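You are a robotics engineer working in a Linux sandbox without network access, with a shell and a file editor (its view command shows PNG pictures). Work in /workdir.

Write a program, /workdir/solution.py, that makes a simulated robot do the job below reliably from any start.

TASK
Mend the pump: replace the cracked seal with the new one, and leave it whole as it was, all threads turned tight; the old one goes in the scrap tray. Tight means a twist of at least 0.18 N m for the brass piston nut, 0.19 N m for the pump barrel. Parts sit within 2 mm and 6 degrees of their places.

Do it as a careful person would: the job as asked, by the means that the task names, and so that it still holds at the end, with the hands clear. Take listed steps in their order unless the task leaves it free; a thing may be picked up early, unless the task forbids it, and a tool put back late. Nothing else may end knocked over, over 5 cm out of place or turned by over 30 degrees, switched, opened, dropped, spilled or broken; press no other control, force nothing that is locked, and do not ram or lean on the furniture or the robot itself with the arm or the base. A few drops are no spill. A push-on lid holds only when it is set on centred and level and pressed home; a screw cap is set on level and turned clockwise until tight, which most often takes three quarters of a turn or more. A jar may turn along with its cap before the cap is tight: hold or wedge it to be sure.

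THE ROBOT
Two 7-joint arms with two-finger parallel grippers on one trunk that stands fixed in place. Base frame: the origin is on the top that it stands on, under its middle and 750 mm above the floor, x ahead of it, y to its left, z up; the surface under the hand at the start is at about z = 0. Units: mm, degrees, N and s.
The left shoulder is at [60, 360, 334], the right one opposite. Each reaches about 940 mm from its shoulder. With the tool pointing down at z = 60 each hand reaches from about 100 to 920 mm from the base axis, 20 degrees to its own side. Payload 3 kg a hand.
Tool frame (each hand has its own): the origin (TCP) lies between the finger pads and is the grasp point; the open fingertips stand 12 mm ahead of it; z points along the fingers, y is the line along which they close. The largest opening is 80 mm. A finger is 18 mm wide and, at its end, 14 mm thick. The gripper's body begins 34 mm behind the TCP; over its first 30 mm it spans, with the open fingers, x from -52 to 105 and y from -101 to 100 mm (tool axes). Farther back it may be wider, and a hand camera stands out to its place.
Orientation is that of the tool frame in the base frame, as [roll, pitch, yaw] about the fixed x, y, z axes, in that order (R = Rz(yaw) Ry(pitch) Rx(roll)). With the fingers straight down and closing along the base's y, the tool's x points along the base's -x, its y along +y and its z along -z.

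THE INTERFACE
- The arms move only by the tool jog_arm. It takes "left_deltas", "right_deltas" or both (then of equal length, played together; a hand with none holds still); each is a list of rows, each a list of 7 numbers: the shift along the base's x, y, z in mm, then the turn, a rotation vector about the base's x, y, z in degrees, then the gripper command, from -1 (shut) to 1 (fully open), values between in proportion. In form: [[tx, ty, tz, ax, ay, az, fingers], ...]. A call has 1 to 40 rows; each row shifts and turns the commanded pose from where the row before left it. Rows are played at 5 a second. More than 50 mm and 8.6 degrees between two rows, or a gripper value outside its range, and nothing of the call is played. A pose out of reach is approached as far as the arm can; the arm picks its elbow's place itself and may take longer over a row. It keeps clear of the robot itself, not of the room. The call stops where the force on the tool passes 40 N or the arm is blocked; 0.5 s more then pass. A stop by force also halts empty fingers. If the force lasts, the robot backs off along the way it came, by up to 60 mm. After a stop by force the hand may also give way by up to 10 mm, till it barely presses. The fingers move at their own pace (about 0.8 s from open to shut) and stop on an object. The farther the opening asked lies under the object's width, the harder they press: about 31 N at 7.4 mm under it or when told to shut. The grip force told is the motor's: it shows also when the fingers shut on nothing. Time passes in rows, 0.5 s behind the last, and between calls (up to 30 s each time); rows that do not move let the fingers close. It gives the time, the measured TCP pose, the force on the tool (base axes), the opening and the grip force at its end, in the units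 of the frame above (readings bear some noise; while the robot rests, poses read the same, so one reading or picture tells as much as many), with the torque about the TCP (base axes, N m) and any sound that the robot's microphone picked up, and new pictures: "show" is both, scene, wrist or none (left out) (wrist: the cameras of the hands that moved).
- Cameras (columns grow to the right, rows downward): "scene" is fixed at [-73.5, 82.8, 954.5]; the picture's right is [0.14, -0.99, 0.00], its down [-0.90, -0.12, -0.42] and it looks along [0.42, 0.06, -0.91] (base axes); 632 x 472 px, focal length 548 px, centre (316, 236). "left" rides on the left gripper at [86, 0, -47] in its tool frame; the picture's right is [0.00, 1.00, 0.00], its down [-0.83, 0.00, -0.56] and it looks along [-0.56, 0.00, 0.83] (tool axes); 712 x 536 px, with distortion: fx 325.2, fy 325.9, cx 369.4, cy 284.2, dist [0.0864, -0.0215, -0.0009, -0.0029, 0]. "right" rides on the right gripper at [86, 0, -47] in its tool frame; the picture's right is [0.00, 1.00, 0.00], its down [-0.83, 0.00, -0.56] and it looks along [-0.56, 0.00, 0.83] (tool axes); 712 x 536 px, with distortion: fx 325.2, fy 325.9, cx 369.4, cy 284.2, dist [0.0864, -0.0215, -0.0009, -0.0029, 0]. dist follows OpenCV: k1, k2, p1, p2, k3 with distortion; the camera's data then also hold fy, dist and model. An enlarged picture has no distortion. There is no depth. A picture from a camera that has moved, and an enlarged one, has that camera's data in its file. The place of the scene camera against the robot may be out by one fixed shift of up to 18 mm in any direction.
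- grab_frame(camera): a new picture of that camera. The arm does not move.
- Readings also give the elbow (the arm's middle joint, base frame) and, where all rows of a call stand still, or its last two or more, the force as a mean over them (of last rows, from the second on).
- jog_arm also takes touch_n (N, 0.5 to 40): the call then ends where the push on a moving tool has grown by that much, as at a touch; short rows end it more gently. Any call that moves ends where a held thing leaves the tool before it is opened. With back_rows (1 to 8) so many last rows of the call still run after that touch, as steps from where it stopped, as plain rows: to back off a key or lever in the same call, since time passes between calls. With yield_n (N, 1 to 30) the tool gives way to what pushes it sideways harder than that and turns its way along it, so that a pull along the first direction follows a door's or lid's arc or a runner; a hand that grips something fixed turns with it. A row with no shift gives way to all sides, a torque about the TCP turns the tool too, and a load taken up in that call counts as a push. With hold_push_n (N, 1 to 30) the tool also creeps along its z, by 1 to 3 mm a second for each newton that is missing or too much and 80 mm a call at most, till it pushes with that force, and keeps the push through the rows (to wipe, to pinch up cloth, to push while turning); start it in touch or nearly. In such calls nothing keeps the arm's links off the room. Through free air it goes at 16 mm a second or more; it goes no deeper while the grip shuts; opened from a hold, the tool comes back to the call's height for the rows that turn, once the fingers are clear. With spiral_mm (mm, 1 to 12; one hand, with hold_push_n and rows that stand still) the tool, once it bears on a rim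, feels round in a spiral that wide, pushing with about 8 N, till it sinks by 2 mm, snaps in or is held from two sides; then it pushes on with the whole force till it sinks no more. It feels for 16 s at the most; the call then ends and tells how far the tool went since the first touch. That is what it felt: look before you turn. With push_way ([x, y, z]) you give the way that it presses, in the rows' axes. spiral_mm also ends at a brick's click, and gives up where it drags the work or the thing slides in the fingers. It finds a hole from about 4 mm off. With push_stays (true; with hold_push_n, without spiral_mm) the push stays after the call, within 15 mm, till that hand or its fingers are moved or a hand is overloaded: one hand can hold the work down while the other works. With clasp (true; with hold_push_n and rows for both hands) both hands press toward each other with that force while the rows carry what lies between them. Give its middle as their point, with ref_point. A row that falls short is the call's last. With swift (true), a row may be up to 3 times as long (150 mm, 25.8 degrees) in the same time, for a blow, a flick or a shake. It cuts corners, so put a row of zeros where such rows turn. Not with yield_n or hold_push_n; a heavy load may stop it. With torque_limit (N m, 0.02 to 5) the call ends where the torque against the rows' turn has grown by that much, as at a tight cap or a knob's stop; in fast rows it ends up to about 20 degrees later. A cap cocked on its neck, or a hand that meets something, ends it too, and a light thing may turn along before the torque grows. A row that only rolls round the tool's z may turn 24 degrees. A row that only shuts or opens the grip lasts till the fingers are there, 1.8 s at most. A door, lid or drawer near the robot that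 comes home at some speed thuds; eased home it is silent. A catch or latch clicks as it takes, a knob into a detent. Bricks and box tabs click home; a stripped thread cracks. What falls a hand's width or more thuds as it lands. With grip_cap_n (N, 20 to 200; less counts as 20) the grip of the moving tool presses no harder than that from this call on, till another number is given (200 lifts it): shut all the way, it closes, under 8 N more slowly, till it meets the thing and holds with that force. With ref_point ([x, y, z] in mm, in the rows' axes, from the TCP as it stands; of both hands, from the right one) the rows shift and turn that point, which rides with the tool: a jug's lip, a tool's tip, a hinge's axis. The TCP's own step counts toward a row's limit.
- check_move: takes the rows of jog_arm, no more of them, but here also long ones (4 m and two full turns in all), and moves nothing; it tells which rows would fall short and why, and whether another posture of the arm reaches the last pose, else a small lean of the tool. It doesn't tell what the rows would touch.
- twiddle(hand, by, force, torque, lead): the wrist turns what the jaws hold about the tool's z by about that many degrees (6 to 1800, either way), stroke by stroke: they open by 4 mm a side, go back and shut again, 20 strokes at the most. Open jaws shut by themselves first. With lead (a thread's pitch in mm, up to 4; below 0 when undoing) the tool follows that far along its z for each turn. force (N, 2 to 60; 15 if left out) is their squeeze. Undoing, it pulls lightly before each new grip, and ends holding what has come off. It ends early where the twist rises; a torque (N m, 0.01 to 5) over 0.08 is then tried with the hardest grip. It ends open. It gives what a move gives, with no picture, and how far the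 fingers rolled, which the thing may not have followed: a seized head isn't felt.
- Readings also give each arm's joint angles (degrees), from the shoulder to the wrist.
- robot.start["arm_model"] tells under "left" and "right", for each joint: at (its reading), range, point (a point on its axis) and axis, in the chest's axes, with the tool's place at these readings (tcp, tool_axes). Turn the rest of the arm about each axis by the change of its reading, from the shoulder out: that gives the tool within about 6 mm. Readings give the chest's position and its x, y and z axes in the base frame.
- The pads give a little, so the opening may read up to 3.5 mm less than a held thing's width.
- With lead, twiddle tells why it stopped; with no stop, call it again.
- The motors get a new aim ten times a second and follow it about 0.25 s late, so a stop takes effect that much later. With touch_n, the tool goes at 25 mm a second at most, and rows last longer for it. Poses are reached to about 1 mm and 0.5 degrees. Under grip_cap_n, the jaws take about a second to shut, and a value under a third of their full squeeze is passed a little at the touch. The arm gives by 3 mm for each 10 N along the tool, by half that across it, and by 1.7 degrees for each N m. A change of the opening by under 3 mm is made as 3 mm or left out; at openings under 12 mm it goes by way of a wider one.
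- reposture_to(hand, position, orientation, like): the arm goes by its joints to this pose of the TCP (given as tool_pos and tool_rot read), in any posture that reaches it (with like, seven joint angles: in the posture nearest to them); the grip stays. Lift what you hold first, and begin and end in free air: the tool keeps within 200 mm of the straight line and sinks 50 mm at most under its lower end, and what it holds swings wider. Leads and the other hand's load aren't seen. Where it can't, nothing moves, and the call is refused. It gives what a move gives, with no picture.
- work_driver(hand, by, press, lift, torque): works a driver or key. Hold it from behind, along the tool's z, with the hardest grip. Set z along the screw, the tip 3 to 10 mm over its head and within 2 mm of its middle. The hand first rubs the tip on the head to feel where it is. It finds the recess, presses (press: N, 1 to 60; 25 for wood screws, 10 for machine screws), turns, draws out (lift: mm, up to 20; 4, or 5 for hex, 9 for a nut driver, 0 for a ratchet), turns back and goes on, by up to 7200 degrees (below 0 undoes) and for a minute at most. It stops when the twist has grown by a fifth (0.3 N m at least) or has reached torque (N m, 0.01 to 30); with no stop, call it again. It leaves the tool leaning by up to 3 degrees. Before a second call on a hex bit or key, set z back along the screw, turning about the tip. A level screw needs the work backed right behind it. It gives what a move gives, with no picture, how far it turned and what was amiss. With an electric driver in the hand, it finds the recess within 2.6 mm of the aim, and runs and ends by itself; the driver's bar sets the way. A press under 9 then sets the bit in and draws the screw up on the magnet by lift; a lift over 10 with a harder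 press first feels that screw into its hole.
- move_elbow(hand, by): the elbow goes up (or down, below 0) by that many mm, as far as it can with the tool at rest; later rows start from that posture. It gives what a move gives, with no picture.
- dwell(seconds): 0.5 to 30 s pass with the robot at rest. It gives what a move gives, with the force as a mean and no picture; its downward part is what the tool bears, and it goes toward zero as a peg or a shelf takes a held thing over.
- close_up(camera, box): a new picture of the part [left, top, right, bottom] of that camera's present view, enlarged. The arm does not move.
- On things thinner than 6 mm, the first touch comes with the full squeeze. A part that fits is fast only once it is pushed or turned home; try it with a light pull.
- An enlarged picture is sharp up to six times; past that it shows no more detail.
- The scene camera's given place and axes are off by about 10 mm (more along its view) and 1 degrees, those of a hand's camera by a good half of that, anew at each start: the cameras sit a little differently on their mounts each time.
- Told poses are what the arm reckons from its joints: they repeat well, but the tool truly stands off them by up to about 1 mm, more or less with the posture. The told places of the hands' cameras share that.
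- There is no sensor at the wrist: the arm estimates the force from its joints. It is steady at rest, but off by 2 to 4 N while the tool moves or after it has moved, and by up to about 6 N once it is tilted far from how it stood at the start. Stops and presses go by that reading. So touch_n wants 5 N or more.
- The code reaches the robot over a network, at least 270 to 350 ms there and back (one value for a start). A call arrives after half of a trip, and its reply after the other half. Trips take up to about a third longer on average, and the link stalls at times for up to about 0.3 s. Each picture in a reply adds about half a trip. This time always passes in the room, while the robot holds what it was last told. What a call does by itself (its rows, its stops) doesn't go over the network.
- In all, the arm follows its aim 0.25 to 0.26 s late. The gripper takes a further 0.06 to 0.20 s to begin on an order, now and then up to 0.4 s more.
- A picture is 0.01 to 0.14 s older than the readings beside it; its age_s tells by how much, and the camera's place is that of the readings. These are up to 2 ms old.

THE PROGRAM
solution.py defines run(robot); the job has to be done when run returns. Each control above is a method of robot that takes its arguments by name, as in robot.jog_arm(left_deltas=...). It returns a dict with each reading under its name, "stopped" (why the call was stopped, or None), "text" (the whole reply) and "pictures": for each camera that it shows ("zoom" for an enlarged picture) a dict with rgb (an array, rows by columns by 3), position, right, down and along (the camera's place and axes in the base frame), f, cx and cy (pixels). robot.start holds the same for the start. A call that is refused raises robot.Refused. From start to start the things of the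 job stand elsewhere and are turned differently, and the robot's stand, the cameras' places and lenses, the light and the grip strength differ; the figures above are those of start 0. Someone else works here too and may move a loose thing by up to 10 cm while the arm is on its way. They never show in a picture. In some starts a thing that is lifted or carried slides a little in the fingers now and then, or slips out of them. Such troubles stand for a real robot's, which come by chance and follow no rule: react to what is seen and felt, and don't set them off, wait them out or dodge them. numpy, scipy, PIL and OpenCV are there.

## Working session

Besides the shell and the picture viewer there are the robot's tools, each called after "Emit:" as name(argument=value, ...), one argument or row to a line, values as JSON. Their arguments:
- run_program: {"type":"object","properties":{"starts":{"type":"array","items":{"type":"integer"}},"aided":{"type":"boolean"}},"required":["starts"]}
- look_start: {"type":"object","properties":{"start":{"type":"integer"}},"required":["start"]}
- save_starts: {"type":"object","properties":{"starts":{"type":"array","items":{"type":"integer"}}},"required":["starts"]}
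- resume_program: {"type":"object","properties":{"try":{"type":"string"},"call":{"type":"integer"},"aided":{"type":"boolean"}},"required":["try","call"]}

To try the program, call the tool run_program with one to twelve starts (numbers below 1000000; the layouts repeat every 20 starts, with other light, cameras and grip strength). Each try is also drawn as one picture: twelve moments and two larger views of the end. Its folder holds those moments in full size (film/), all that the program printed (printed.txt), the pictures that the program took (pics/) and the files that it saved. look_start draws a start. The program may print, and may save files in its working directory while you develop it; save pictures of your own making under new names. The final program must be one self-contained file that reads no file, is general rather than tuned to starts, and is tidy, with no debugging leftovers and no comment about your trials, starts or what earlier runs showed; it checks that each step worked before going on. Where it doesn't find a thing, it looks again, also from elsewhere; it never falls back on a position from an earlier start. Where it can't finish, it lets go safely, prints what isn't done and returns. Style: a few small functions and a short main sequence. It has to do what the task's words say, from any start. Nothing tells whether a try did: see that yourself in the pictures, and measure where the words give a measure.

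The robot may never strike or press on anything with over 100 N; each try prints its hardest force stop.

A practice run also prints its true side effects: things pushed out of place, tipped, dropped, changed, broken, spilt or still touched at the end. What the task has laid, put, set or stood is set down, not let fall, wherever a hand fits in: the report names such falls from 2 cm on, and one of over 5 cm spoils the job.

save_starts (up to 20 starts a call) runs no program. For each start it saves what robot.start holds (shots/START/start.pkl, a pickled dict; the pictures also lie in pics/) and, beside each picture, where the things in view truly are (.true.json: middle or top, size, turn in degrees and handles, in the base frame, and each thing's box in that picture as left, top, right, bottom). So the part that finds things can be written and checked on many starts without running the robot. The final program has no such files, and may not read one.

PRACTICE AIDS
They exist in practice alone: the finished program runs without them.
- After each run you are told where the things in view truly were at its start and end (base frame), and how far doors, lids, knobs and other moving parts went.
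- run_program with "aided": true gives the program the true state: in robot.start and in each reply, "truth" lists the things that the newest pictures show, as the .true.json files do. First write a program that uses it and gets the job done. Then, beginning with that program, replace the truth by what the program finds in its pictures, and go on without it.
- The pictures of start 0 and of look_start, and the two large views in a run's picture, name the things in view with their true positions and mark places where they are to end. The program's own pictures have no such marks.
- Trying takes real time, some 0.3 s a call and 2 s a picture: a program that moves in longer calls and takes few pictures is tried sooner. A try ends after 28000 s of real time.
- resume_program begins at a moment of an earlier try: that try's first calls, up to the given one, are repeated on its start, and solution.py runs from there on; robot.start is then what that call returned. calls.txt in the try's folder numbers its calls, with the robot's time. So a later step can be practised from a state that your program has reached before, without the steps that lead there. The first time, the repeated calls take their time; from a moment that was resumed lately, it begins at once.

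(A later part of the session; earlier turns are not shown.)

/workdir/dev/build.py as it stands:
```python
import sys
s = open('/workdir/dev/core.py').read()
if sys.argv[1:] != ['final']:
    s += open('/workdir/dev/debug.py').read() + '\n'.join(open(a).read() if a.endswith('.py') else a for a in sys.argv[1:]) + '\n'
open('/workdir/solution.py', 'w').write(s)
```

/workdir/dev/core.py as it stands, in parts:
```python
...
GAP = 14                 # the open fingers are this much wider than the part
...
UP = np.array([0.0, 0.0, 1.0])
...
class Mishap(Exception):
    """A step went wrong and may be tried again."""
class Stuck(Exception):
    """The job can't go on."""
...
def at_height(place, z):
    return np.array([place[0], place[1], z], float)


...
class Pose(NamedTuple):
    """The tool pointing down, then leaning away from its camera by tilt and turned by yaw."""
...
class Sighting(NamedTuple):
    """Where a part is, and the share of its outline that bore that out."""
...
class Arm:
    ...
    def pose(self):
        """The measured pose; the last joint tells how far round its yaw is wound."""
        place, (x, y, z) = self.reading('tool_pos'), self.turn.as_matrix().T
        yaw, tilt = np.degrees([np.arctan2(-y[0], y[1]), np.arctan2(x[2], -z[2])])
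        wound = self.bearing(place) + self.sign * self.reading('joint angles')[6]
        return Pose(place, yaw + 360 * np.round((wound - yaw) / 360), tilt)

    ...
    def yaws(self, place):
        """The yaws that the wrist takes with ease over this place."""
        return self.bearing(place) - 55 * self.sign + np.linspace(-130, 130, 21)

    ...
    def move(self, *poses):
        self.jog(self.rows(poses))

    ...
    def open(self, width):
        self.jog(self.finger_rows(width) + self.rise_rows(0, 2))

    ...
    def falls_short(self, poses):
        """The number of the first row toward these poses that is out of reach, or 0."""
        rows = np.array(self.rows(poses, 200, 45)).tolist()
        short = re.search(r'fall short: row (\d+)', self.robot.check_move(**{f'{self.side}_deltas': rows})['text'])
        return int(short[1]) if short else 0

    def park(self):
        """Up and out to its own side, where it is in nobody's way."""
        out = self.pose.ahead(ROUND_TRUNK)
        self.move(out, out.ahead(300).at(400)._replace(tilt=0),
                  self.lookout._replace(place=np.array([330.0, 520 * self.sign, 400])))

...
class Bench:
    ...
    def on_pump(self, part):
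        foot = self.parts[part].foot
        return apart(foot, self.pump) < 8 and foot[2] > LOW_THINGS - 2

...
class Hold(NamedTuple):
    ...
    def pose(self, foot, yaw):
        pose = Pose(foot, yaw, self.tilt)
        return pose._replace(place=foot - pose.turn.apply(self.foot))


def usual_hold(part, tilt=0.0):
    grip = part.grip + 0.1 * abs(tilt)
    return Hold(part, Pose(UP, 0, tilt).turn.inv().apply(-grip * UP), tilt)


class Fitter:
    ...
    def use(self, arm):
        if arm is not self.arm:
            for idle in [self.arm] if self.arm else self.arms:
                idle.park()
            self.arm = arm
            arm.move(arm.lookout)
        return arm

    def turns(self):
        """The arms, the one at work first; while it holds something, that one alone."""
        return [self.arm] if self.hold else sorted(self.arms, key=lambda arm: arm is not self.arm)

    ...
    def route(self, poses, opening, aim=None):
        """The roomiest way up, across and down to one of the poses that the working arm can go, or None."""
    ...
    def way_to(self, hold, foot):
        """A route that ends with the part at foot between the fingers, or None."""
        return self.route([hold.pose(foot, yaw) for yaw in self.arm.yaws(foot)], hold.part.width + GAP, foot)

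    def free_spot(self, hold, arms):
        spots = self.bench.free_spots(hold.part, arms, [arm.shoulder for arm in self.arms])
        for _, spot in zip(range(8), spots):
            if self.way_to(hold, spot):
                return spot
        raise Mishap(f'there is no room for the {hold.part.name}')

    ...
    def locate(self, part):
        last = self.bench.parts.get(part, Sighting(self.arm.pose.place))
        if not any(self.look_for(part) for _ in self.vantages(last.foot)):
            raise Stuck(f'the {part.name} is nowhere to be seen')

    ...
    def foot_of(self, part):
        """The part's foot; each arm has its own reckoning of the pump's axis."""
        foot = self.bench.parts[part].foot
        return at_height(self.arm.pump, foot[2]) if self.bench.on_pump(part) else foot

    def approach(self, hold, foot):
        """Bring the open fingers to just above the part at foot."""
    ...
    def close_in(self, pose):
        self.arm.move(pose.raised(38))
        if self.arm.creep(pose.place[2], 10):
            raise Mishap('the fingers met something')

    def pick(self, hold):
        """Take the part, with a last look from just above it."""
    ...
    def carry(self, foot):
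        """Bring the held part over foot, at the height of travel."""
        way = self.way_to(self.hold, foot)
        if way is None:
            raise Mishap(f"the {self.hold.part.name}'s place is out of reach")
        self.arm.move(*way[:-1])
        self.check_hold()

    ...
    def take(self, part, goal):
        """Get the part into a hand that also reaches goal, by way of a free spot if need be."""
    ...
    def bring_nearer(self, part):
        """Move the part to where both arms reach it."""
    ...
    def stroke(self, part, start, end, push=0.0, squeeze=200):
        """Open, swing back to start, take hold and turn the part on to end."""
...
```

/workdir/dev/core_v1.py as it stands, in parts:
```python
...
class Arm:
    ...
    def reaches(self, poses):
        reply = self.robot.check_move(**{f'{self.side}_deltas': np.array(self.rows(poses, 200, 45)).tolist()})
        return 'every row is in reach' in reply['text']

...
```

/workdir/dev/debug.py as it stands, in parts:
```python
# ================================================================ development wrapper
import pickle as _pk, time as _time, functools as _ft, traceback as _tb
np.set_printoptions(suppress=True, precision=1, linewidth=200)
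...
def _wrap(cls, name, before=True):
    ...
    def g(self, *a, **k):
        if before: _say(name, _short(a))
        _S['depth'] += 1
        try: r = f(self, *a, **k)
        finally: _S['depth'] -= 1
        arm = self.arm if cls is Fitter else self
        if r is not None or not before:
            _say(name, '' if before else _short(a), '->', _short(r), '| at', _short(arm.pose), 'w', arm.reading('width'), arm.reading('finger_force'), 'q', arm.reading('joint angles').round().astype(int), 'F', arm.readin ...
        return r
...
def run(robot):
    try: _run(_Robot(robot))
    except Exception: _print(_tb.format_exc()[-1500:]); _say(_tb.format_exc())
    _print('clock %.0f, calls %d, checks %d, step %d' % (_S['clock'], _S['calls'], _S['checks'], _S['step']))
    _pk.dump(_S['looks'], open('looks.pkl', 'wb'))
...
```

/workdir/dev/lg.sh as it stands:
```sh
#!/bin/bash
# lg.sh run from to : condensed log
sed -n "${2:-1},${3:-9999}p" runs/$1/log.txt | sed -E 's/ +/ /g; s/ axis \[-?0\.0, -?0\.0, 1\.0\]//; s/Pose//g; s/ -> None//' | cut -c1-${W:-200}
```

```bash
cd /workdir && cat > dev/ed.py <<'EOF'
class Ed:
    def __init__(s, path='/workdir/dev/core.py'): s.path = path; s.s = open(path).read()
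    def sub(s, old, new):
        assert s.s.count(old) == 1, (s.s.count(old), old)
        s.s = s.s.replace(old, new)
    def between(s, a, b, new):
        assert s.s.count(a) == 1, (s.s.count(a), a)
        i = s.s.index(a); j = s.s.index(b, i)
        s.s = s.s[:i] + new + s.s[j:]
    def save(s):
        import ast; ast.parse(s.s); open(s.path, 'w').write(s.s)
EOF
python3 - <<'EOF'
import sys; sys.path.insert(0, '/workdir/dev')
from ed import Ed
e = Ed()
e.sub("import re\nfrom dataclasses import dataclass\nfrom itertools import product, takewhile", "from dataclasses import dataclass\nfrom itertools import groupby, product")
e.between("    def falls_short(self, poses):", "    def park(self):", '''    def reaches(self, poses):
        rows = np.array(self.rows(poses, 200, 45)).tolist()
        return 'every row is in reach' in self.robot.check_move(**{f'{self.side}_deltas': rows})['text']

''')
e.sub("if not arm.falls_short(way)), None)", "if arm.reaches(way)), None)")
e.between("    def way_to(self, hold, foot):", "    def free_spot(", '''    def way_to(self, hold, foot, yaws=None):
        """A route that ends with the part at foot between the fingers, or None."""
        return self.route([hold.pose(foot, yaw) for yaw in yaws or self.arm.yaws(foot)], hold.part.width + GAP, foot)

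''')
e.sub('''                poses = [Pose(spot, yaw) for yaw in arm.yaws(spot)[::2]]
                for _ in range(2):
                    way = self.route(poses, 80)
                    if way:
                        arm.move(*way)
                        yield
                        poses = [pose for pose in poses if np.cos(np.radians(pose.yaw - way[-1].yaw)) < -0.3]
''', '''                poses = [Pose(spot, yaw) for yaw in arm.yaws(spot)[1::3]]
                while way := self.route(poses, 80):
                    arm.move(*way)
                    yield
                    poses = [pose for pose in poses if abs(pose.yaw - way[-1].yaw) > 100]
''')
e.sub("over the place, from two sides, and", "over the place, from several sides, and")
e.sub("yield self.bench.parts[part], (7, 7, 6)", "yield self.bench.parts[part], (7, 7, 6 * self.bench.on_pump(part))")
e.sub("yield Sighting(patch.mean(0) + 2 * UP), (12, 12, 0)", "yield Sighting(patch.mean(0)), (12, 12, 0)")
e.sub('''    def approach(self, hold, foot):
        """Bring the open fingers to just above the part at foot."""
        way = self.way_to(hold, foot)''', '''    def approach(self, hold, foot, yaws=None):
        """Bring the open fingers to just above the part at foot."""
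        way = self.way_to(hold, foot, yaws)''')
e.between("        arm = self.use(self.main)\n        pose = self.approach(", "    def stroke(", '''        hold, foot = usual_hold(part), at_height(self.use(self.main).pump, part.seat)
        spans = groupby(self.arm.yaws(foot), lambda yaw: bool(self.way_to(hold, foot, [yaw])))
        span = max((list(yaws) for free, yaws in spans if free), key=len, default=[])
        if len(span) < 4:
            raise Mishap('there is no room to turn the hand')
        self.close_in(self.approach(hold, foot, span))
        return span[0] + 4, span[-1] - 4

''')
e.between("        for _ in range(3):\n            if self.hold:", "    def bring_nearer(", '''        for _ in range(3):
            if self.hold:
                return
            for arm in self.turns():
                self.use(arm)
                if self.way_to(hold, self.foot_of(part)) and self.way_to(hold, goal):
                    return self.pick(hold)
            self.bring_nearer(part)
            self.locate(part)
        raise Stuck(f"neither arm reaches the {part.name}'s place")

''')
e.sub('''        self.take(part, self.bench.tray.mean(0))
        goal = self.bench.tray.mean(0)
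        self.carry(goal)
''', '''        if not self.hold:
            self.locate(part)
        self.take(part, self.bench.tray.mean(0))
        self.carry(self.bench.tray.mean(0))
''')
e.save()
EOF
python3 dev/build.py
```

```text
(no output)
```

Emit:
run_program(
  starts=[22,34,26,29,32,36,24,25,27,28,30,31],
  aided=true,
)

```text
start 22: the program ran to its end; ended at 62 s after 31 calls; force stops 0; side effects: none; picture: runs/016_start22/film.png
truly, at the start (base frame, mm): new seal middle [175.0, 97.0, 7.0], turned -91.0 degrees; pump barrel middle [105.0, 10.0, 84.0], turned -90.0 degrees; scrap tray top [65.0, -180.0, 4.0], turned -149.0 degrees; pump leaflet middle [367.0, 96.0, 133.0], turned -87.0 degrees
truly, at the end (base frame, mm): new seal middle [175.0, 97.0, 7.0], turned -91.0 degrees; pump barrel middle [105.0, 10.0, 84.0], turned -90.0 degrees; scrap tray top [65.0, -180.0, 4.0], turned -149.0 degrees; pump leaflet middle [367.0, 96.0, 133.0], turned -87.0 degrees
        ^^^^^
  File "solution.py", line 827, in <lambda>
    spans = groupby(self.arm.yaws(foot), lambda yaw: bool(self.way_to(hold, foot, [yaw])))
                                                          ~~~~~~~~~~~^^^^^^^^^^^^^^^^^^^
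  File "solution.py", line 1054, in g
    try: r = f(self, *a, **k)
             ~^^^^^^^^^^^^^^^
  File "solution.py", line 590, in way_to
    return self.route([hold.pose(foot, yaw) for yaw in yaws or self.arm.yaws(foot)], hold.part.width + GAP, foot)
           ~~~~~~~~~~^^^^^^^^^^^^^^^^^^^^^^^^^^^^^^^^^^^^^^^^^^^^^^^^^^^^^^^^^^^^^^^^^^^^^^^^^^^^^^^^^^^^^^^^^^^^
  File "solution.py", line 586, in route
    return next((way for _, way in options if arm.reaches(way)), None)
  File "solution.py", line 586, in <genexpr>
    return next((way for _, way in options if arm.reaches(way)), None)
                                              ~~~~~~~~~~~^^^^^
  File "solution.py", line 398, in reaches
    return 'every row is in reach' in self.robot.check_move(**{f'{self.side}_deltas': rows})['text']
                                      ~~~~~~~~~~~~~~~~~~~~~^^^^^^^^^^^^^^^^^^^^^^^^^^^^^^^^^
  File "solution.py", line 1029, in g
    if 'every row' not in r['text']: _S.setdefault('why', []).append(re.sub(r'[0-9.,]+', '', (re.findall(r'\(row \d+: ([^;)]*)', r['text']) or [r['text'][:80]])[0]))
                                                                     ^^
NameError: name 're' is not defined. Did you mean: 'r'? Or did you forget to import 're'?

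clock 59, calls 31, checks 1, step 0

start 34: the program ran to its end; ended at 387 s after 247 calls; force stops 1, the hardest at 40 N; side effects: none; picture: runs/016_start34/film.png
truly, at the start (base frame, mm): new seal middle [21.0, -213.0, 7.0], turned 24.0 degrees; pump barrel middle [155.0, -40.0, 84.0], turned -90.0 degrees; scrap tray top [225.0, -224.0, 4.0], turned -62.0 degrees; pump leaflet middle [425.0, -76.0, 133.0], turned -86.0 degrees; bell leaflet middle [439.0, -770.0, 133.0], turned -90.0 degrees
truly, at the end (base frame, mm): new seal middle [21.0, -213.0, 7.0], turned 24.0 degrees; brass piston nut middle [260.0, -96.0, 13.0], turned 9.0 degrees; pump barrel middle [260.0, 60.0, 54.0], turned 89.0 degrees; cracked seal middle [228.0, -229.0, 11.0], turned 168.0 degrees; scrap tray top [225.0, -224.0, 4.0], turned -62.0 degrees; scrap tray middle [225.0, -224.0, 13.0], turned -62.0 degrees; pump leaflet middle [425.0, -76.0, 133.0], turned -86.0 degrees; red thumb lever middle [140.0, -572.0, 8.0], turned -76.0 degrees; bell leaflet middle [439.0, -770.0, 133.0], turned -90.0 degrees; cream gear wheel middle [225.0, -635.0, 5.0], turned -90.0 degrees
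Once more: stopped in row 16 (left hand): the force on the tool passed its limit at 40 N (the readings are from after the stop); the commanded pose is now the measured one
~~~~~~~~~~^^^^^^
  File "solution.py", line 1054, in g
    try: r = f(self, *a, **k)
             ~^^^^^^^^^^^^^^^
  File "solution.py", line 641, in locate
    if not any(self.look_for(part) for _ in self.vantages(last.foot)):
           ~~~^^^^^^^^^^^^^^^^^^^^^^^^^^^^^^^^^^^^^^^^^^^^^^^^^^^^^^^
  File "solution.py", line 641, in <genexpr>
    if not any(self.look_for(part) for _ in self.vantages(last.foot)):
                                            ~~~~~~~~~~~~~^^^^^^^^^^^
  File "solution.py", line 612, in vantages
    while way := self.route(poses, 80):
                 ~~~~~~~~~~^^^^^^^^^^^
  File "solution.py", line 586, in route
    return next((way for _, way in options if arm.reaches(way)), None)
  File "solution.py", line 586, in <genexpr>
    return next((way for _, way in options if arm.reaches(way)), None)
                                              ~~~~~~~~~~~^^^^^
  File "solution.py", line 398, in reaches
    return 'every row is in reach' in self.robot.check_move(**{f'{self.side}_deltas': rows})['text']
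                                      ~~~~~~~~~~~~~~~~~~~~~^^^^^^^^^^^^^^^^^^^^^^^^^^^^^^^^^
  File "solution.py", line 1029, in g
    if 'every row' not in r['text']: _S.setdefault('why', []).append(re.sub(r'[0-9.,]+', '', (re.findall(r'\(row \d+: ([^;)]*)', r['text']) or [r['text'][:80]])[0]))
                                                                     ^^
NameError: name 're' is not defined. Did you mean: 'r'? Or did you forget to import 're'?

clock 385, calls 247, checks 103, step 4

start 26: the program ran to its end; ended at 322 s after 189 calls; force stops 0; side effects: none; picture: runs/016_start26/film.png
truly, at the start (base frame, mm): new seal middle [330.0, -67.0, 7.0], turned 62.0 degrees; pump barrel middle [255.0, -40.0, 84.0], turned -90.0 degrees; scrap tray top [185.0, -241.0, 4.0], turned -94.0 degrees; pump leaflet middle [498.0, -21.0, 133.0], turned -95.0 degrees; cream gear wheel middle [325.0, -635.0, 5.0], turned -90.0 degrees; red thumb lever middle [240.0, -572.0, 8.0], turned -76.0 degrees; scrap tray middle [185.0, -241.0, 13.0], turned -94.0 degrees
truly, at the end (base frame, mm): new seal middle [330.0, -67.0, 7.0], turned 62.0 degrees; brass piston nut middle [168.0, -126.0, 13.0], turned -93.0 degrees; pump barrel middle [303.0, -207.0, 54.0], turned 93.0 degrees; cracked seal middle [255.0, -40.0, 94.0], turned -90.0 degrees; scrap tray top [185.0, -241.0, 4.0], turned -94.0 degrees; pump leaflet middle [498.0, -21.0, 133.0], turned -95.0 degrees; scrap tray middle [185.0, -241.0, 13.0], turned -94.0 degrees; cream gear wheel middle [325.0, -635.0, 5.0], turned -90.0 degrees; red thumb lever middle [240.0, -572.0, 8.0], turned -76.0 degrees
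r = f(self, *a, **k)
             ~^^^^^^^^^^^^^^^
  File "solution.py", line 793, in take
    if self.way_to(hold, self.foot_of(part)) and self.way_to(hold, goal):
                                                 ~~~~~~~~~~~^^^^^^^^^^^^
  File "solution.py", line 1054, in g
    try: r = f(self, *a, **k)
             ~^^^^^^^^^^^^^^^
  File "solution.py", line 590, in way_to
    return self.route([hold.pose(foot, yaw) for yaw in yaws or self.arm.yaws(foot)], hold.part.width + GAP, foot)
           ~~~~~~~~~~^^^^^^^^^^^^^^^^^^^^^^^^^^^^^^^^^^^^^^^^^^^^^^^^^^^^^^^^^^^^^^^^^^^^^^^^^^^^^^^^^^^^^^^^^^^^
  File "solution.py", line 586, in route
    return next((way for _, way in options if arm.reaches(way)), None)
  File "solution.py", line 586, in <genexpr>
    return next((way for _, way in options if arm.reaches(way)), None)
                                              ~~~~~~~~~~~^^^^^
  File "solution.py", line 398, in reaches
    return 'every row is in reach' in self.robot.check_move(**{f'{self.side}_deltas': rows})['text']
                                      ~~~~~~~~~~~~~~~~~~~~~^^^^^^^^^^^^^^^^^^^^^^^^^^^^^^^^^
  File "solution.py", line 1029, in g
    if 'every row' not in r['text']: _S.setdefault('why', []).append(re.sub(r'[0-9.,]+', '', (re.findall(r'\(row \d+: ([^;)]*)', r['text']) or [r['text'][:80]])[0]))
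                                                                     ^^
NameError: name 're' is not defined. Did you mean: 'r'? Or did you forget to import 're'?

clock 320, calls 189, checks 75, step 3

start 29: the program ran to its end; ended at 312 s after 188 calls; force stops 0; side effects: none; picture: runs/016_start29/film.png
truly, at the start (base frame, mm): new seal middle [311.0, -14.0, 7.0], turned -112.0 degrees; pump barrel middle [205.0, 60.0, 84.0], turned -90.0 degrees; scrap tray top [155.0, -137.0, 4.0], turned -83.0 degrees; pump leaflet middle [476.0, 108.0, 133.0], turned -94.0 degrees
truly, at the end (base frame, mm): new seal middle [311.0, -14.0, 7.0], turned -112.0 degrees; brass piston nut middle [248.0, -66.0, 13.0], turned -9.0 degrees; pump barrel middle [308.0, 163.0, 54.0], turned 88.0 degrees; cracked seal middle [205.0, 60.0, 94.0], turned -90.0 degrees; scrap tray top [155.0, -137.0, 4.0], turned -83.0 degrees; scrap tray middle [155.0, -137.0, 13.0], turned -83.0 degrees; pump leaflet middle [476.0, 108.0, 133.0], turned -94.0 degrees
r = f(self, *a, **k)
             ~^^^^^^^^^^^^^^^
  File "solution.py", line 793, in take
    if self.way_to(hold, self.foot_of(part)) and self.way_to(hold, goal):
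                                                 ~~~~~~~~~~~^^^^^^^^^^^^
  File "solution.py", line 1054, in g
    try: r = f(self, *a, **k)
             ~^^^^^^^^^^^^^^^
  File "solution.py", line 590, in way_to
    return self.route([hold.pose(foot, yaw) for yaw in yaws or self.arm.yaws(foot)], hold.part.width + GAP, foot)
           ~~~~~~~~~~^^^^^^^^^^^^^^^^^^^^^^^^^^^^^^^^^^^^^^^^^^^^^^^^^^^^^^^^^^^^^^^^^^^^^^^^^^^^^^^^^^^^^^^^^^^^
  File "solution.py", line 586, in route
    return next((way for _, way in options if arm.reaches(way)), None)
  File "solution.py", line 586, in <genexpr>
    return next((way for _, way in options if arm.reaches(way)), None)
                                              ~~~~~~~~~~~^^^^^
  File "solution.py", line 398, in reaches
    return 'every row is in reach' in self.robot.check_move(**{f'{self.side}_deltas': rows})['text']
                                      ~~~~~~~~~~~~~~~~~~~~~^^^^^^^^^^^^^^^^^^^^^^^^^^^^^^^^^
  File "solution.py", line 1029, in g
    if 'every row' not in r['text']: _S.setdefault('why', []).append(re.sub(r'[0-9.,]+', '', (re.findall(r'\(row \d+: ([^;)]*)', r['text']) or [r['text'][:80]])[0]))
                                                                     ^^
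NameError: name 're' is not defined. Did you mean: 'r'? Or did you forget to import 're'?

clock 310, calls 188, checks 75, step 3

start 32: the program ran to its end; ended at 368 s after 212 calls; force stops 0; side effects: none; picture: runs/016_start32/film.png
truly, at the start (base frame, mm): pump barrel middle [155.0, 110.0, 84.0], turned -90.0 degrees; scrap tray top [199.0, -47.0, 4.0], turned -105.0 degrees; pump leaflet middle [427.0, 189.0, 133.0], turned -95.0 degrees; scrap tray middle [199.0, -47.0, 13.0], turned -105.0 degrees
truly, at the end (base frame, mm): new seal middle [90.0, 42.0, 7.0], turned -62.0 degrees; brass piston nut middle [258.0, 84.0, 13.0], turned 66.0 degrees; pump barrel middle [257.0, 213.0, 54.0], turned 87.0 degrees; cracked seal middle [203.0, -46.0, 11.0], turned -90.0 degrees; scrap tray top [199.0, -47.0, 4.0], turned -105.0 degrees; scrap tray middle [199.0, -47.0, 13.0], turned -105.0 degrees; pump leaflet middle [427.0, 189.0, 133.0], turned -95.0 degrees; red thumb lever middle [140.0, -422.0, 8.0], turned -76.0 degrees
~~~~~~~~~~^^^^^^
  File "solution.py", line 1054, in g
    try: r = f(self, *a, **k)
             ~^^^^^^^^^^^^^^^
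  File "solution.py", line 641, in locate
    if not any(self.look_for(part) for _ in self.vantages(last.foot)):
           ~~~^^^^^^^^^^^^^^^^^^^^^^^^^^^^^^^^^^^^^^^^^^^^^^^^^^^^^^^
  File "solution.py", line 641, in <genexpr>
    if not any(self.look_for(part) for _ in self.vantages(last.foot)):
                                            ~~~~~~~~~~~~~^^^^^^^^^^^
  File "solution.py", line 612, in vantages
    while way := self.route(poses, 80):
                 ~~~~~~~~~~^^^^^^^^^^^
  File "solution.py", line 586, in route
    return next((way for _, way in options if arm.reaches(way)), None)
  File "solution.py", line 586, in <genexpr>
    return next((way for _, way in options if arm.reaches(way)), None)
                                              ~~~~~~~~~~~^^^^^
  File "solution.py", line 398, in reaches
    return 'every row is in reach' in self.robot.check_move(**{f'{self.side}_deltas': rows})['text']
                                      ~~~~~~~~~~~~~~~~~~~~~^^^^^^^^^^^^^^^^^^^^^^^^^^^^^^^^^
  File "solution.py", line 1029, in g
    if 'every row' not in r['text']: _S.setdefault('why', []).append(re.sub(r'[0-9.,]+', '', (re.findall(r'\(row \d+: ([^;)]*)', r['text']) or [r['text'][:80]])[0]))
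                                                                     ^^
NameError: name 're' is not defined. Did you mean: 'r'? Or did you forget to import 're'?

clock 366, calls 212, checks 80, step 4

start 36: the program ran to its end; ended at 326 s after 191 calls; force stops 0; side effects: none; picture: runs/016_start36/film.png
truly, at the start (base frame, mm): new seal middle [128.0, -25.0, 7.0], turned 102.0 degrees; pump barrel middle [155.0, 60.0, 84.0], turned -90.0 degrees; scrap tray top [156.0, -171.0, 4.0], turned -88.0 degrees; pump leaflet middle [416.0, 127.0, 133.0], turned -85.0 degrees
truly, at the end (base frame, mm): new seal middle [128.0, -25.0, 7.0], turned 102.0 degrees; brass piston nut middle [247.0, 141.0, 13.0], turned -100.0 degrees; pump barrel middle [250.0, -51.0, 54.0], turned 75.0 degrees; cracked seal middle [155.0, 60.0, 94.0], turned -90.0 degrees; scrap tray top [156.0, -171.0, 4.0], turned -88.0 degrees; pump leaflet middle [416.0, 127.0, 133.0], turned -85.0 degrees; scrap tray middle [156.0, -171.0, 13.0], turned -88.0 degrees
r = f(self, *a, **k)
             ~^^^^^^^^^^^^^^^
  File "solution.py", line 793, in take
    if self.way_to(hold, self.foot_of(part)) and self.way_to(hold, goal):
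                                                 ~~~~~~~~~~~^^^^^^^^^^^^
  File "solution.py", line 1054, in g
    try: r = f(self, *a, **k)
             ~^^^^^^^^^^^^^^^
  File "solution.py", line 590, in way_to
    return self.route([hold.pose(foot, yaw) for yaw in yaws or self.arm.yaws(foot)], hold.part.width + GAP, foot)
           ~~~~~~~~~~^^^^^^^^^^^^^^^^^^^^^^^^^^^^^^^^^^^^^^^^^^^^^^^^^^^^^^^^^^^^^^^^^^^^^^^^^^^^^^^^^^^^^^^^^^^^
  File "solution.py", line 586, in route
    return next((way for _, way in options if arm.reaches(way)), None)
  File "solution.py", line 586, in <genexpr>
    return next((way for _, way in options if arm.reaches(way)), None)
                                              ~~~~~~~~~~~^^^^^
  File "solution.py", line 398, in reaches
    return 'every row is in reach' in self.robot.check_move(**{f'{self.side}_deltas': rows})['text']
                                      ~~~~~~~~~~~~~~~~~~~~~^^^^^^^^^^^^^^^^^^^^^^^^^^^^^^^^^
  File "solution.py", line 1029, in g
    if 'every row' not in r['text']: _S.setdefault('why', []).append(re.sub(r'[0-9.,]+', '', (re.findall(r'\(row \d+: ([^;)]*)', r['text']) or [r['text'][:80]])[0]))
                                                                     ^^
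NameError: name 're' is not defined. Did you mean: 'r'? Or did you forget to import 're'?

clock 324, calls 191, checks 75, step 3

start 24: the program ran to its end; ended at 707 s after 407 calls; force stops 0; side effects: none; picture: runs/016_start24/film.png
truly, at the start (base frame, mm): new seal middle [298.0, 38.0, 7.0], turned 123.0 degrees; pump barrel middle [355.0, 110.0, 84.0], turned -90.0 degrees; scrap tray top [267.0, -96.0, 4.0], turned -74.0 degrees; pump leaflet middle [576.0, 57.0, 133.0], turned -71.0 degrees; scrap tray middle [267.0, -96.0, 13.0], turned -74.0 degrees
truly, at the end (base frame, mm): new seal middle [355.0, 110.0, 94.0], turned 122.0 degrees; pump barrel middle [355.0, 110.0, 84.0], turned 106.0 degrees; cracked seal middle [263.0, -98.0, 11.0], turned -96.0 degrees; scrap tray top [267.0, -96.0, 4.0], turned -74.0 degrees; red thumb lever middle [340.0, -422.0, 8.0], turned -76.0 degrees; cream gear wheel middle [425.0, -485.0, 5.0], turned -90.0 degrees; bell leaflet middle [639.0, -620.0, 133.0], turned -90.0 degrees
clock 706, calls 407, checks 141, step 7

start 25: the program ran to its end; ended at 698 s after 415 calls; force stops 0; side effects: none; picture: runs/016_start25/film.png
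truly, at the start (base frame, mm): new seal middle [195.0, 37.0, 7.0], turned -64.0 degrees; pump barrel middle [255.0, 110.0, 84.0], turned -90.0 degrees; scrap tray top [322.0, -37.0, 4.0], turned 168.0 degrees; pump leaflet middle [527.0, 202.0, 133.0], turned -91.0 degrees; scrap tray middle [322.0, -37.0, 13.0], turned 168.0 degrees
truly, at the end (base frame, mm): new seal middle [255.0, 110.0, 94.0], turned -63.0 degrees; pump barrel middle [255.0, 110.0, 84.0], turned 94.0 degrees; cracked seal middle [326.0, -35.0, 11.0], turned -55.0 degrees; scrap tray top [322.0, -37.0, 4.0], turned 168.0 degrees; bell leaflet middle [539.0, -620.0, 133.0], turned -90.0 degrees; cream gear wheel middle [325.0, -485.0, 5.0], turned -90.0 degrees; red thumb lever middle [240.0, -422.0, 8.0], turned -76.0 degrees
Once more: the new seal is not where it was
clock 698, calls 415, checks 145, step 7

start 27: the program ran to its end; ended at 978 s after 546 calls; force stops 0; side effects: none; picture: runs/016_start27/film.png
truly, at the start (base frame, mm): new seal middle [247.0, -23.0, 7.0], turned 61.0 degrees; pump barrel middle [355.0, 110.0, 84.0], turned -90.0 degrees; scrap tray top [420.0, -16.0, 4.0], turned -102.0 degrees; pump leaflet middle [612.0, 207.0, 133.0], turned -92.0 degrees; scrap tray middle [420.0, -16.0, 13.0], turned -102.0 degrees
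truly, at the end (base frame, mm): new seal middle [355.0, 110.0, 94.0], turned 64.0 degrees; pump barrel middle [355.0, 110.0, 84.0], turned 95.0 degrees; cracked seal middle [416.0, -20.0, 11.0], turned -78.0 degrees; scrap tray top [420.0, -16.0, 4.0], turned -102.0 degrees; red thumb lever middle [340.0, -422.0, 8.0], turned -76.0 degrees; cream gear wheel middle [425.0, -485.0, 5.0], turned -90.0 degrees; bell leaflet middle [639.0, -620.0, 133.0], turned -90.0 degrees
Once more: the nut is not tight yet
Once more: the nut is not tight yet
clock 978, calls 546, checks 187, step 7

start 28: the program ran to its end; ended at 751 s after 407 calls; force stops 0; side effects: none; picture: runs/016_start28/film.png
truly, at the start (base frame, mm): new seal middle [329.0, 36.0, 7.0], turned -71.0 degrees; pump barrel middle [355.0, 110.0, 84.0], turned -90.0 degrees; scrap tray top [395.0, -101.0, 4.0], turned -86.0 degrees; pump leaflet middle [610.0, 216.0, 133.0], turned -97.0 degrees; scrap tray middle [395.0, -101.0, 13.0], turned -86.0 degrees
truly, at the end (base frame, mm): new seal middle [355.0, 110.0, 94.0], turned -73.0 degrees; pump barrel middle [355.0, 110.0, 84.0], turned 107.0 degrees; cracked seal middle [392.0, -106.0, 11.0], turned -117.0 degrees; scrap tray top [395.0, -101.0, 4.0], turned -86.0 degrees; red thumb lever middle [340.0, -422.0, 8.0], turned -76.0 degrees; cream gear wheel middle [425.0, -485.0, 5.0], turned -90.0 degrees; bell leaflet middle [639.0, -620.0, 133.0], turned -90.0 degrees
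clock 751, calls 407, checks 141, step 7

start 30: the program ran to its end; ended at 717 s after 402 calls; force stops 0; side effects: none; picture: runs/016_start30/film.png
truly, at the start (base frame, mm): new seal middle [308.0, -23.0, 7.0], turned -107.0 degrees; pump barrel middle [305.0, 60.0, 84.0], turned -90.0 degrees; scrap tray top [326.0, -157.0, 4.0], turned -58.0 degrees; pump leaflet middle [591.0, 161.0, 133.0], turned -88.0 degrees; scrap tray middle [326.0, -157.0, 13.0], turned -58.0 degrees
truly, at the end (base frame, mm): pump barrel middle [305.0, 60.0, 84.0], turned 106.0 degrees; cracked seal middle [329.0, -154.0, 11.0], turned -178.0 degrees; scrap tray top [326.0, -157.0, 4.0], turned -58.0 degrees; cream gear wheel middle [375.0, -535.0, 5.0], turned -90.0 degrees; red thumb lever middle [290.0, -472.0, 8.0], turned -76.0 degrees; bell leaflet middle [589.0, -670.0, 133.0], turned -90.0 degrees
clock 717, calls 402, checks 141, step 7

start 31: the program ran to its end; ended at 723 s after 421 calls; force stops 3, the hardest at 54 N; side effects: none; picture: runs/016_start31/film.png
truly, at the start (base frame, mm): new seal middle [155.0, -87.0, 7.0], turned 73.0 degrees; pump barrel middle [205.0, 10.0, 84.0], turned -90.0 degrees; scrap tray top [304.0, -139.0, 4.0], turned -64.0 degrees; pump leaflet middle [489.0, 10.0, 133.0], turned -90.0 degrees; scrap tray middle [304.0, -139.0, 13.0], turned -64.0 degrees
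truly, at the end (base frame, mm): new seal middle [205.0, 10.0, 94.0], turned 71.0 degrees; pump barrel middle [205.0, 10.0, 84.0], turned 64.0 degrees; cracked seal middle [307.0, -137.0, 11.0], turned 90.0 degrees; scrap tray top [304.0, -139.0, 4.0], turned -64.0 degrees; cream gear wheel middle [275.0, -585.0, 5.0], turned -90.0 degrees; bell leaflet middle [489.0, -720.0, 133.0], turned -90.0 degrees; red thumb lever middle [190.0, -522.0, 8.0], turned -76.0 degrees
Once more: stopped in row 27 (right hand): the force on the tool passed its limit at 40 N (the readings are from after the stop); the commanded pose is now the measured one
Once more: stopped in row 1 (right hand): the force on the tool passed its limit at 54 N (the readings are from after the stop); the commanded pose is now the measured one
Once more: stopped in row 1 (right hand): the force on the tool passed its limit at 40 N (the readings are from after the stop); the commanded pose is now the measured one
clock 723, calls 421, checks 147, step 7
```

```bash
cd /workdir && sed -i 's/^import pickle as _pk,/import re, pickle as _pk,/; s/_tb.format_exc()\[-1500:\]/_tb.format_exc()[-400:]/' dev/debug.py && python3 - <<'EOF'
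d = open('/workdir/dev/debug.py').read()
d = d.replace("        if r is not None or not before:\n", "        if name == 'way_to' and len(a) > 2 and a[2] and len(a[2]) == 1: return r\n        if r is not None or not before:\n")
open('/workdir/dev/debug.py', 'w').write(d)
EOF
for r in 016_start34 016_start31; do echo == $r; W=215 dev/lg.sh $r | grep -v way_to | grep -B7 -A3 'passed its limit' | grep -v PRINT | head -44; grep "fix" runs/$r/log.txt | cut -c1-220; done
```

```text
== 016_start34
 197.6 #118 ==== STEP 2 take_off (nut)
 197.6 #118 locate (nut)
 200.1 #121 fit nut guess [154.5 -39.7 90. ] Seen([153.9 -39.9 89.5] q0.69) err [-1.1 0.1 -0.5] tilt 0 yaw -90.0
 200.1 #121 unscrew (nut)
 200.1 #121 take_stand (nut)
 217.9 #147 take_stand -> (-257.73 -5.73) | at ([154.8 -39.6 114.9] -15 0) w 37.8 0.0 q [ 52 3 24 154 -3 22 64] F [-1.4 0.8 1.7]
 222.5 #148 >> stops so far: 1, the hardest at 40 N | stopped in row 16 (left hand): the force on the tool passed its limit at 40 N (the readings are from after the stop); the commanded pose is now the measured one
 222.5 #148 recover ()
 223.8 #149 >> stops so far: 1, the hardest at 40 N
 225.6 #150 >> stops so far: 1, the hardest at 40 N
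 109.1 #64  fix [(array([-3. , -0.6, -2.2,  0.1, -0.1, -0.1]), array([154.4, -40. ,  30. ])), (array([-0.5, -3. , -5.2, -0.1, -0. , -0. ]), array([154.5, -39.7,  30. ]))] main left
== 016_start31
 542.3 #329 >> head pan, tilt: [-22.9, 68.0]
 543.9 #330 >> head pan, tilt: [-22.9, 68.0]
 546.6 #332 >> head pan, tilt: [-22.9, 68.0]
 546.6 #333 fit barrel guess [205. 10. 128.5] Seen([204.5 9.9 127.1] q0.94) err [-0.5 -0.1 -0.9] tilt 0 yaw 82.0
 546.6 #333 check_hold () | at ([205.2 10.2 215.5] 228 -0) w 50.2 25.1 q [ -59 25 125 153 -29 46 -138] F [ 1. 0.9 -1.4]
 546.6 #333 lower ([205.1 10. 35.5] 116.00)
 548.6 #334 >> head pan, tilt: [-22.9, 68.0]
 554.8 #335 >> head pan, tilt: [-22.9, 68.0] | stops so far: 1, the hardest at 40 N | stopped in row 27 (right hand): the force on the tool passed its limit at 40 N (the readings are from after the stop); the comman
 554.8 #335 recover ()
 556.0 #336 >> head pan, tilt: [-22.9, 68.0] | stops so far: 1, the hardest at 40 N
 562.2 #337 >> head pan, tilt: [-22.9, 68.0] | stops so far: 1, the hardest at 40 N
 562.2 #337 take (barrel [205.1 10.2 30. ])
 564.5 #340 >> head pan, tilt: [-22.9, 68.0] | stops so far: 1, the hardest at 40 N
 564.5 #341 fit barrel guess [204.6 9.8 127.8] Seen([204.2 8.9 127. ] q0.94) err [-0.8 -0.1 -1. ] tilt 0 yaw 81.0
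 564.5 #341 check_hold () | at ([205.1 10.1 216.2] 228 -0) w 49.9 25.0 q [ -58 26 124 153 -30 46 -137] F [-0.5 -0.8 0.3]
 564.5 #341 lower ([205.1 10. 35.5] 116.00)
 566.5 #342 >> head pan, tilt: [-22.9, 68.0] | stops so far: 1, the hardest at 40 N
 572.8 #343 >> head pan, tilt: [-22.9, 68.0] | stops so far: 1, the hardest at 40 N
 574.1 #344 >> head pan, tilt: [-22.9, 68.0] | stops so far: 2, the hardest at 54 N | stopped in row 1 (right hand): the force on the tool passed its limit at 54 N (the readings are from after the stop); the command
 574.1 #344 recover ()
 575.3 #345 >> head pan, tilt: [-22.9, 68.0] | stops so far: 2, the hardest at 54 N
 581.5 #346 >> head pan, tilt: [-22.9, 68.0] | stops so far: 2, the hardest at 54 N
 581.5 #346 take (barrel [205.1 10.2 30. ])
 583.6 #349 >> head pan, tilt: [-22.9, 68.0] | stops so far: 2, the hardest at 54 N
 583.6 #350 fit barrel guess [204.7 9.2 128.2] Seen([203.8 9.4 127.9] axis [0.0, -0.01, 1.0] q0.93) err [-1.1 -0.2 -1.1] tilt 1 yaw 82.0
 583.6 #350 check_hold () | at ([205.9 10.3 217.4] 227 -0) w 49.9 25.0 q [ -55 28 121 153 -33 48 -135] F [ 0.5 1.1 -0.6]
 583.6 #350 lower ([205.1 10. 35.5] 116.00)
 585.6 #351 >> head pan, tilt: [-22.9, 68.0] | stops so far: 2, the hardest at 54 N
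 591.9 #352 >> head pan, tilt: [-22.9, 68.0] | stops so far: 2, the hardest at 54 N
 593.1 #353 >> head pan, tilt: [-22.9, 68.0] | stops so far: 3, the hardest at 54 N | stopped in row 1 (right hand): the force on the tool passed its limit at 40 N (the readings are from after the stop); the command
 593.1 #353 recover ()
 594.3 #354 >> head pan, tilt: [-22.9, 68.0] | stops so far: 3, the hardest at 54 N
 600.7 #355 >> head pan, tilt: [-22.9, 68.0] | stops so far: 3, the hardest at 54 N
  98.2 #63  fix [(array([-1.3,  5.1, -0.2, -0.2,  0. ,  0. ]), array([204.9,  10.4,  30. ])), (array([ -2.8,  -1.2, -10.8,   0.5,   0.3,   0.1]), array([205.1,  10. ,  30. ]))] main right
```

```bash
cd /workdir && for r in runs/01[56]_*; do echo $r $(grep -h 'twist (' $r/log.txt | sed -E 's/.*twist \((\w)\w+ [-0-9.]+\) -> ([-0-9.]+).*/\1\2/') grip $(grep -h 'stroke (nut' $r/log.txt | head -1 | sed -E 's/.* w [0-9.]+ ([0-9.]+).*/\1/') "| nut yaw placed/end:" $(sed -n '/STEP 5/,/STEP 6/p' $r/log.txt | grep 'fit nut guess .* 96. \]' | tail -1 | sed -E 's/.*yaw//') $(sed -n '/STEP 5/,/STEP 6/p' $r/log.txt | grep 'fit nut' | tail -1 | sed -E 's/.*yaw//'); done; W=215 dev/lg.sh 016_start25 | grep -B8 -A10 'not where' | grep -v way_to
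```

```text
runs/015_start21 n0.08 n0.23 b0.66 grip 24.0 | nut yaw placed/end: -25.0 -22.0
runs/015_start22 grip | nut yaw placed/end:
runs/015_start23 n0.39 b0.35 grip 30.1 | nut yaw placed/end: 74.0 77.0
runs/015_start34 grip 38.1 | nut yaw placed/end:
runs/016_start22 grip | nut yaw placed/end:
runs/016_start24 n0.10 n0.32 b0.69 grip 23.1 | nut yaw placed/end: 156.0 162.0
runs/016_start25 n0.20 b0.43 grip 23.1 | nut yaw placed/end: 55.0 60.0
runs/016_start26 grip 36.0 | nut yaw placed/end:
runs/016_start27 n0.15 n0.12 n0.06 n-0.02 n0.13 n-0.06 n-0.02 n0.05 n0.13 n0.07 n0.17 n0.12 n0.01 n0.35 b0.50 grip 29.3 | nut yaw placed/end: -46.0 -47.0
runs/016_start28 n0.20 b0.58 grip 23.5 | nut yaw placed/end: 167.0 170.0
runs/016_start29 grip 43.6 | nut yaw placed/end:
runs/016_start30 n0.27 b0.78 grip 45.5 | nut yaw placed/end: -74.0 -87.0
runs/016_start31 n0.26 b0.42 grip 25.4 | nut yaw placed/end: -98.0 -109.0
runs/016_start32 grip 32.1 | nut yaw placed/end:
runs/016_start34 grip 37.9 | nut yaw placed/end:
runs/016_start36 grip 33.0 | nut yaw placed/end:
 345.8 #212 locate (new seal)
 349.4 #215 fit new seal guess [193.8 35.7 0. ] Seen([194.4 37.4 0. ] q0.98) err [-0.6 0.4 0. ] tilt 0 yaw -64.0
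 349.4 #215 take (new seal [255. 110.4 87. ])
 349.4 #217 pick (Hold(new seal [ 0. 0. 14.5] 0.0))
 355.5 #221 fit new seal guess [194.4 37.4 0. ] Seen([204.1 39.3 -12.1] q0.11) err [ 59.1 -25.7 -12.1] tilt 0 yaw -65.0
 355.5 #221 PRINT Once more: the new seal is not where it was
 355.5 #221 recover ()
 365.5 #224 locate (new seal)
 367.2 #227 fit new seal guess [194.4 37.4 0. ] Seen([201.6 35.1 0. ] q0.07) err [ 56.6 -29.9 0. ] tilt 0 yaw -65.0
 367.2 #228 fit new seal guess [255. 110.4 87. ] Seen([250.3 107.2 76.2] q0.42) err [105.3 42.2 76.2] tilt 0 yaw -65.0
 367.2 #230 fit new seal guess [254.3 89.5 0. ] Seen([242.6 76.5 0. ] q0.22) err [97.6 11.5 0. ] tilt 0 yaw -65.0
 367.2 #231 fit new seal guess [144.5 64.4 0. ] Seen([144.1 65.3 0. ] q0.95) err [-0.9 0.3 0. ] tilt 0 yaw -65.0
 367.2 #231 take (new seal [255. 110.4 87. ])
 367.2 #233 pick (Hold(new seal [ 0. 0. 14.5] 0.0))
```

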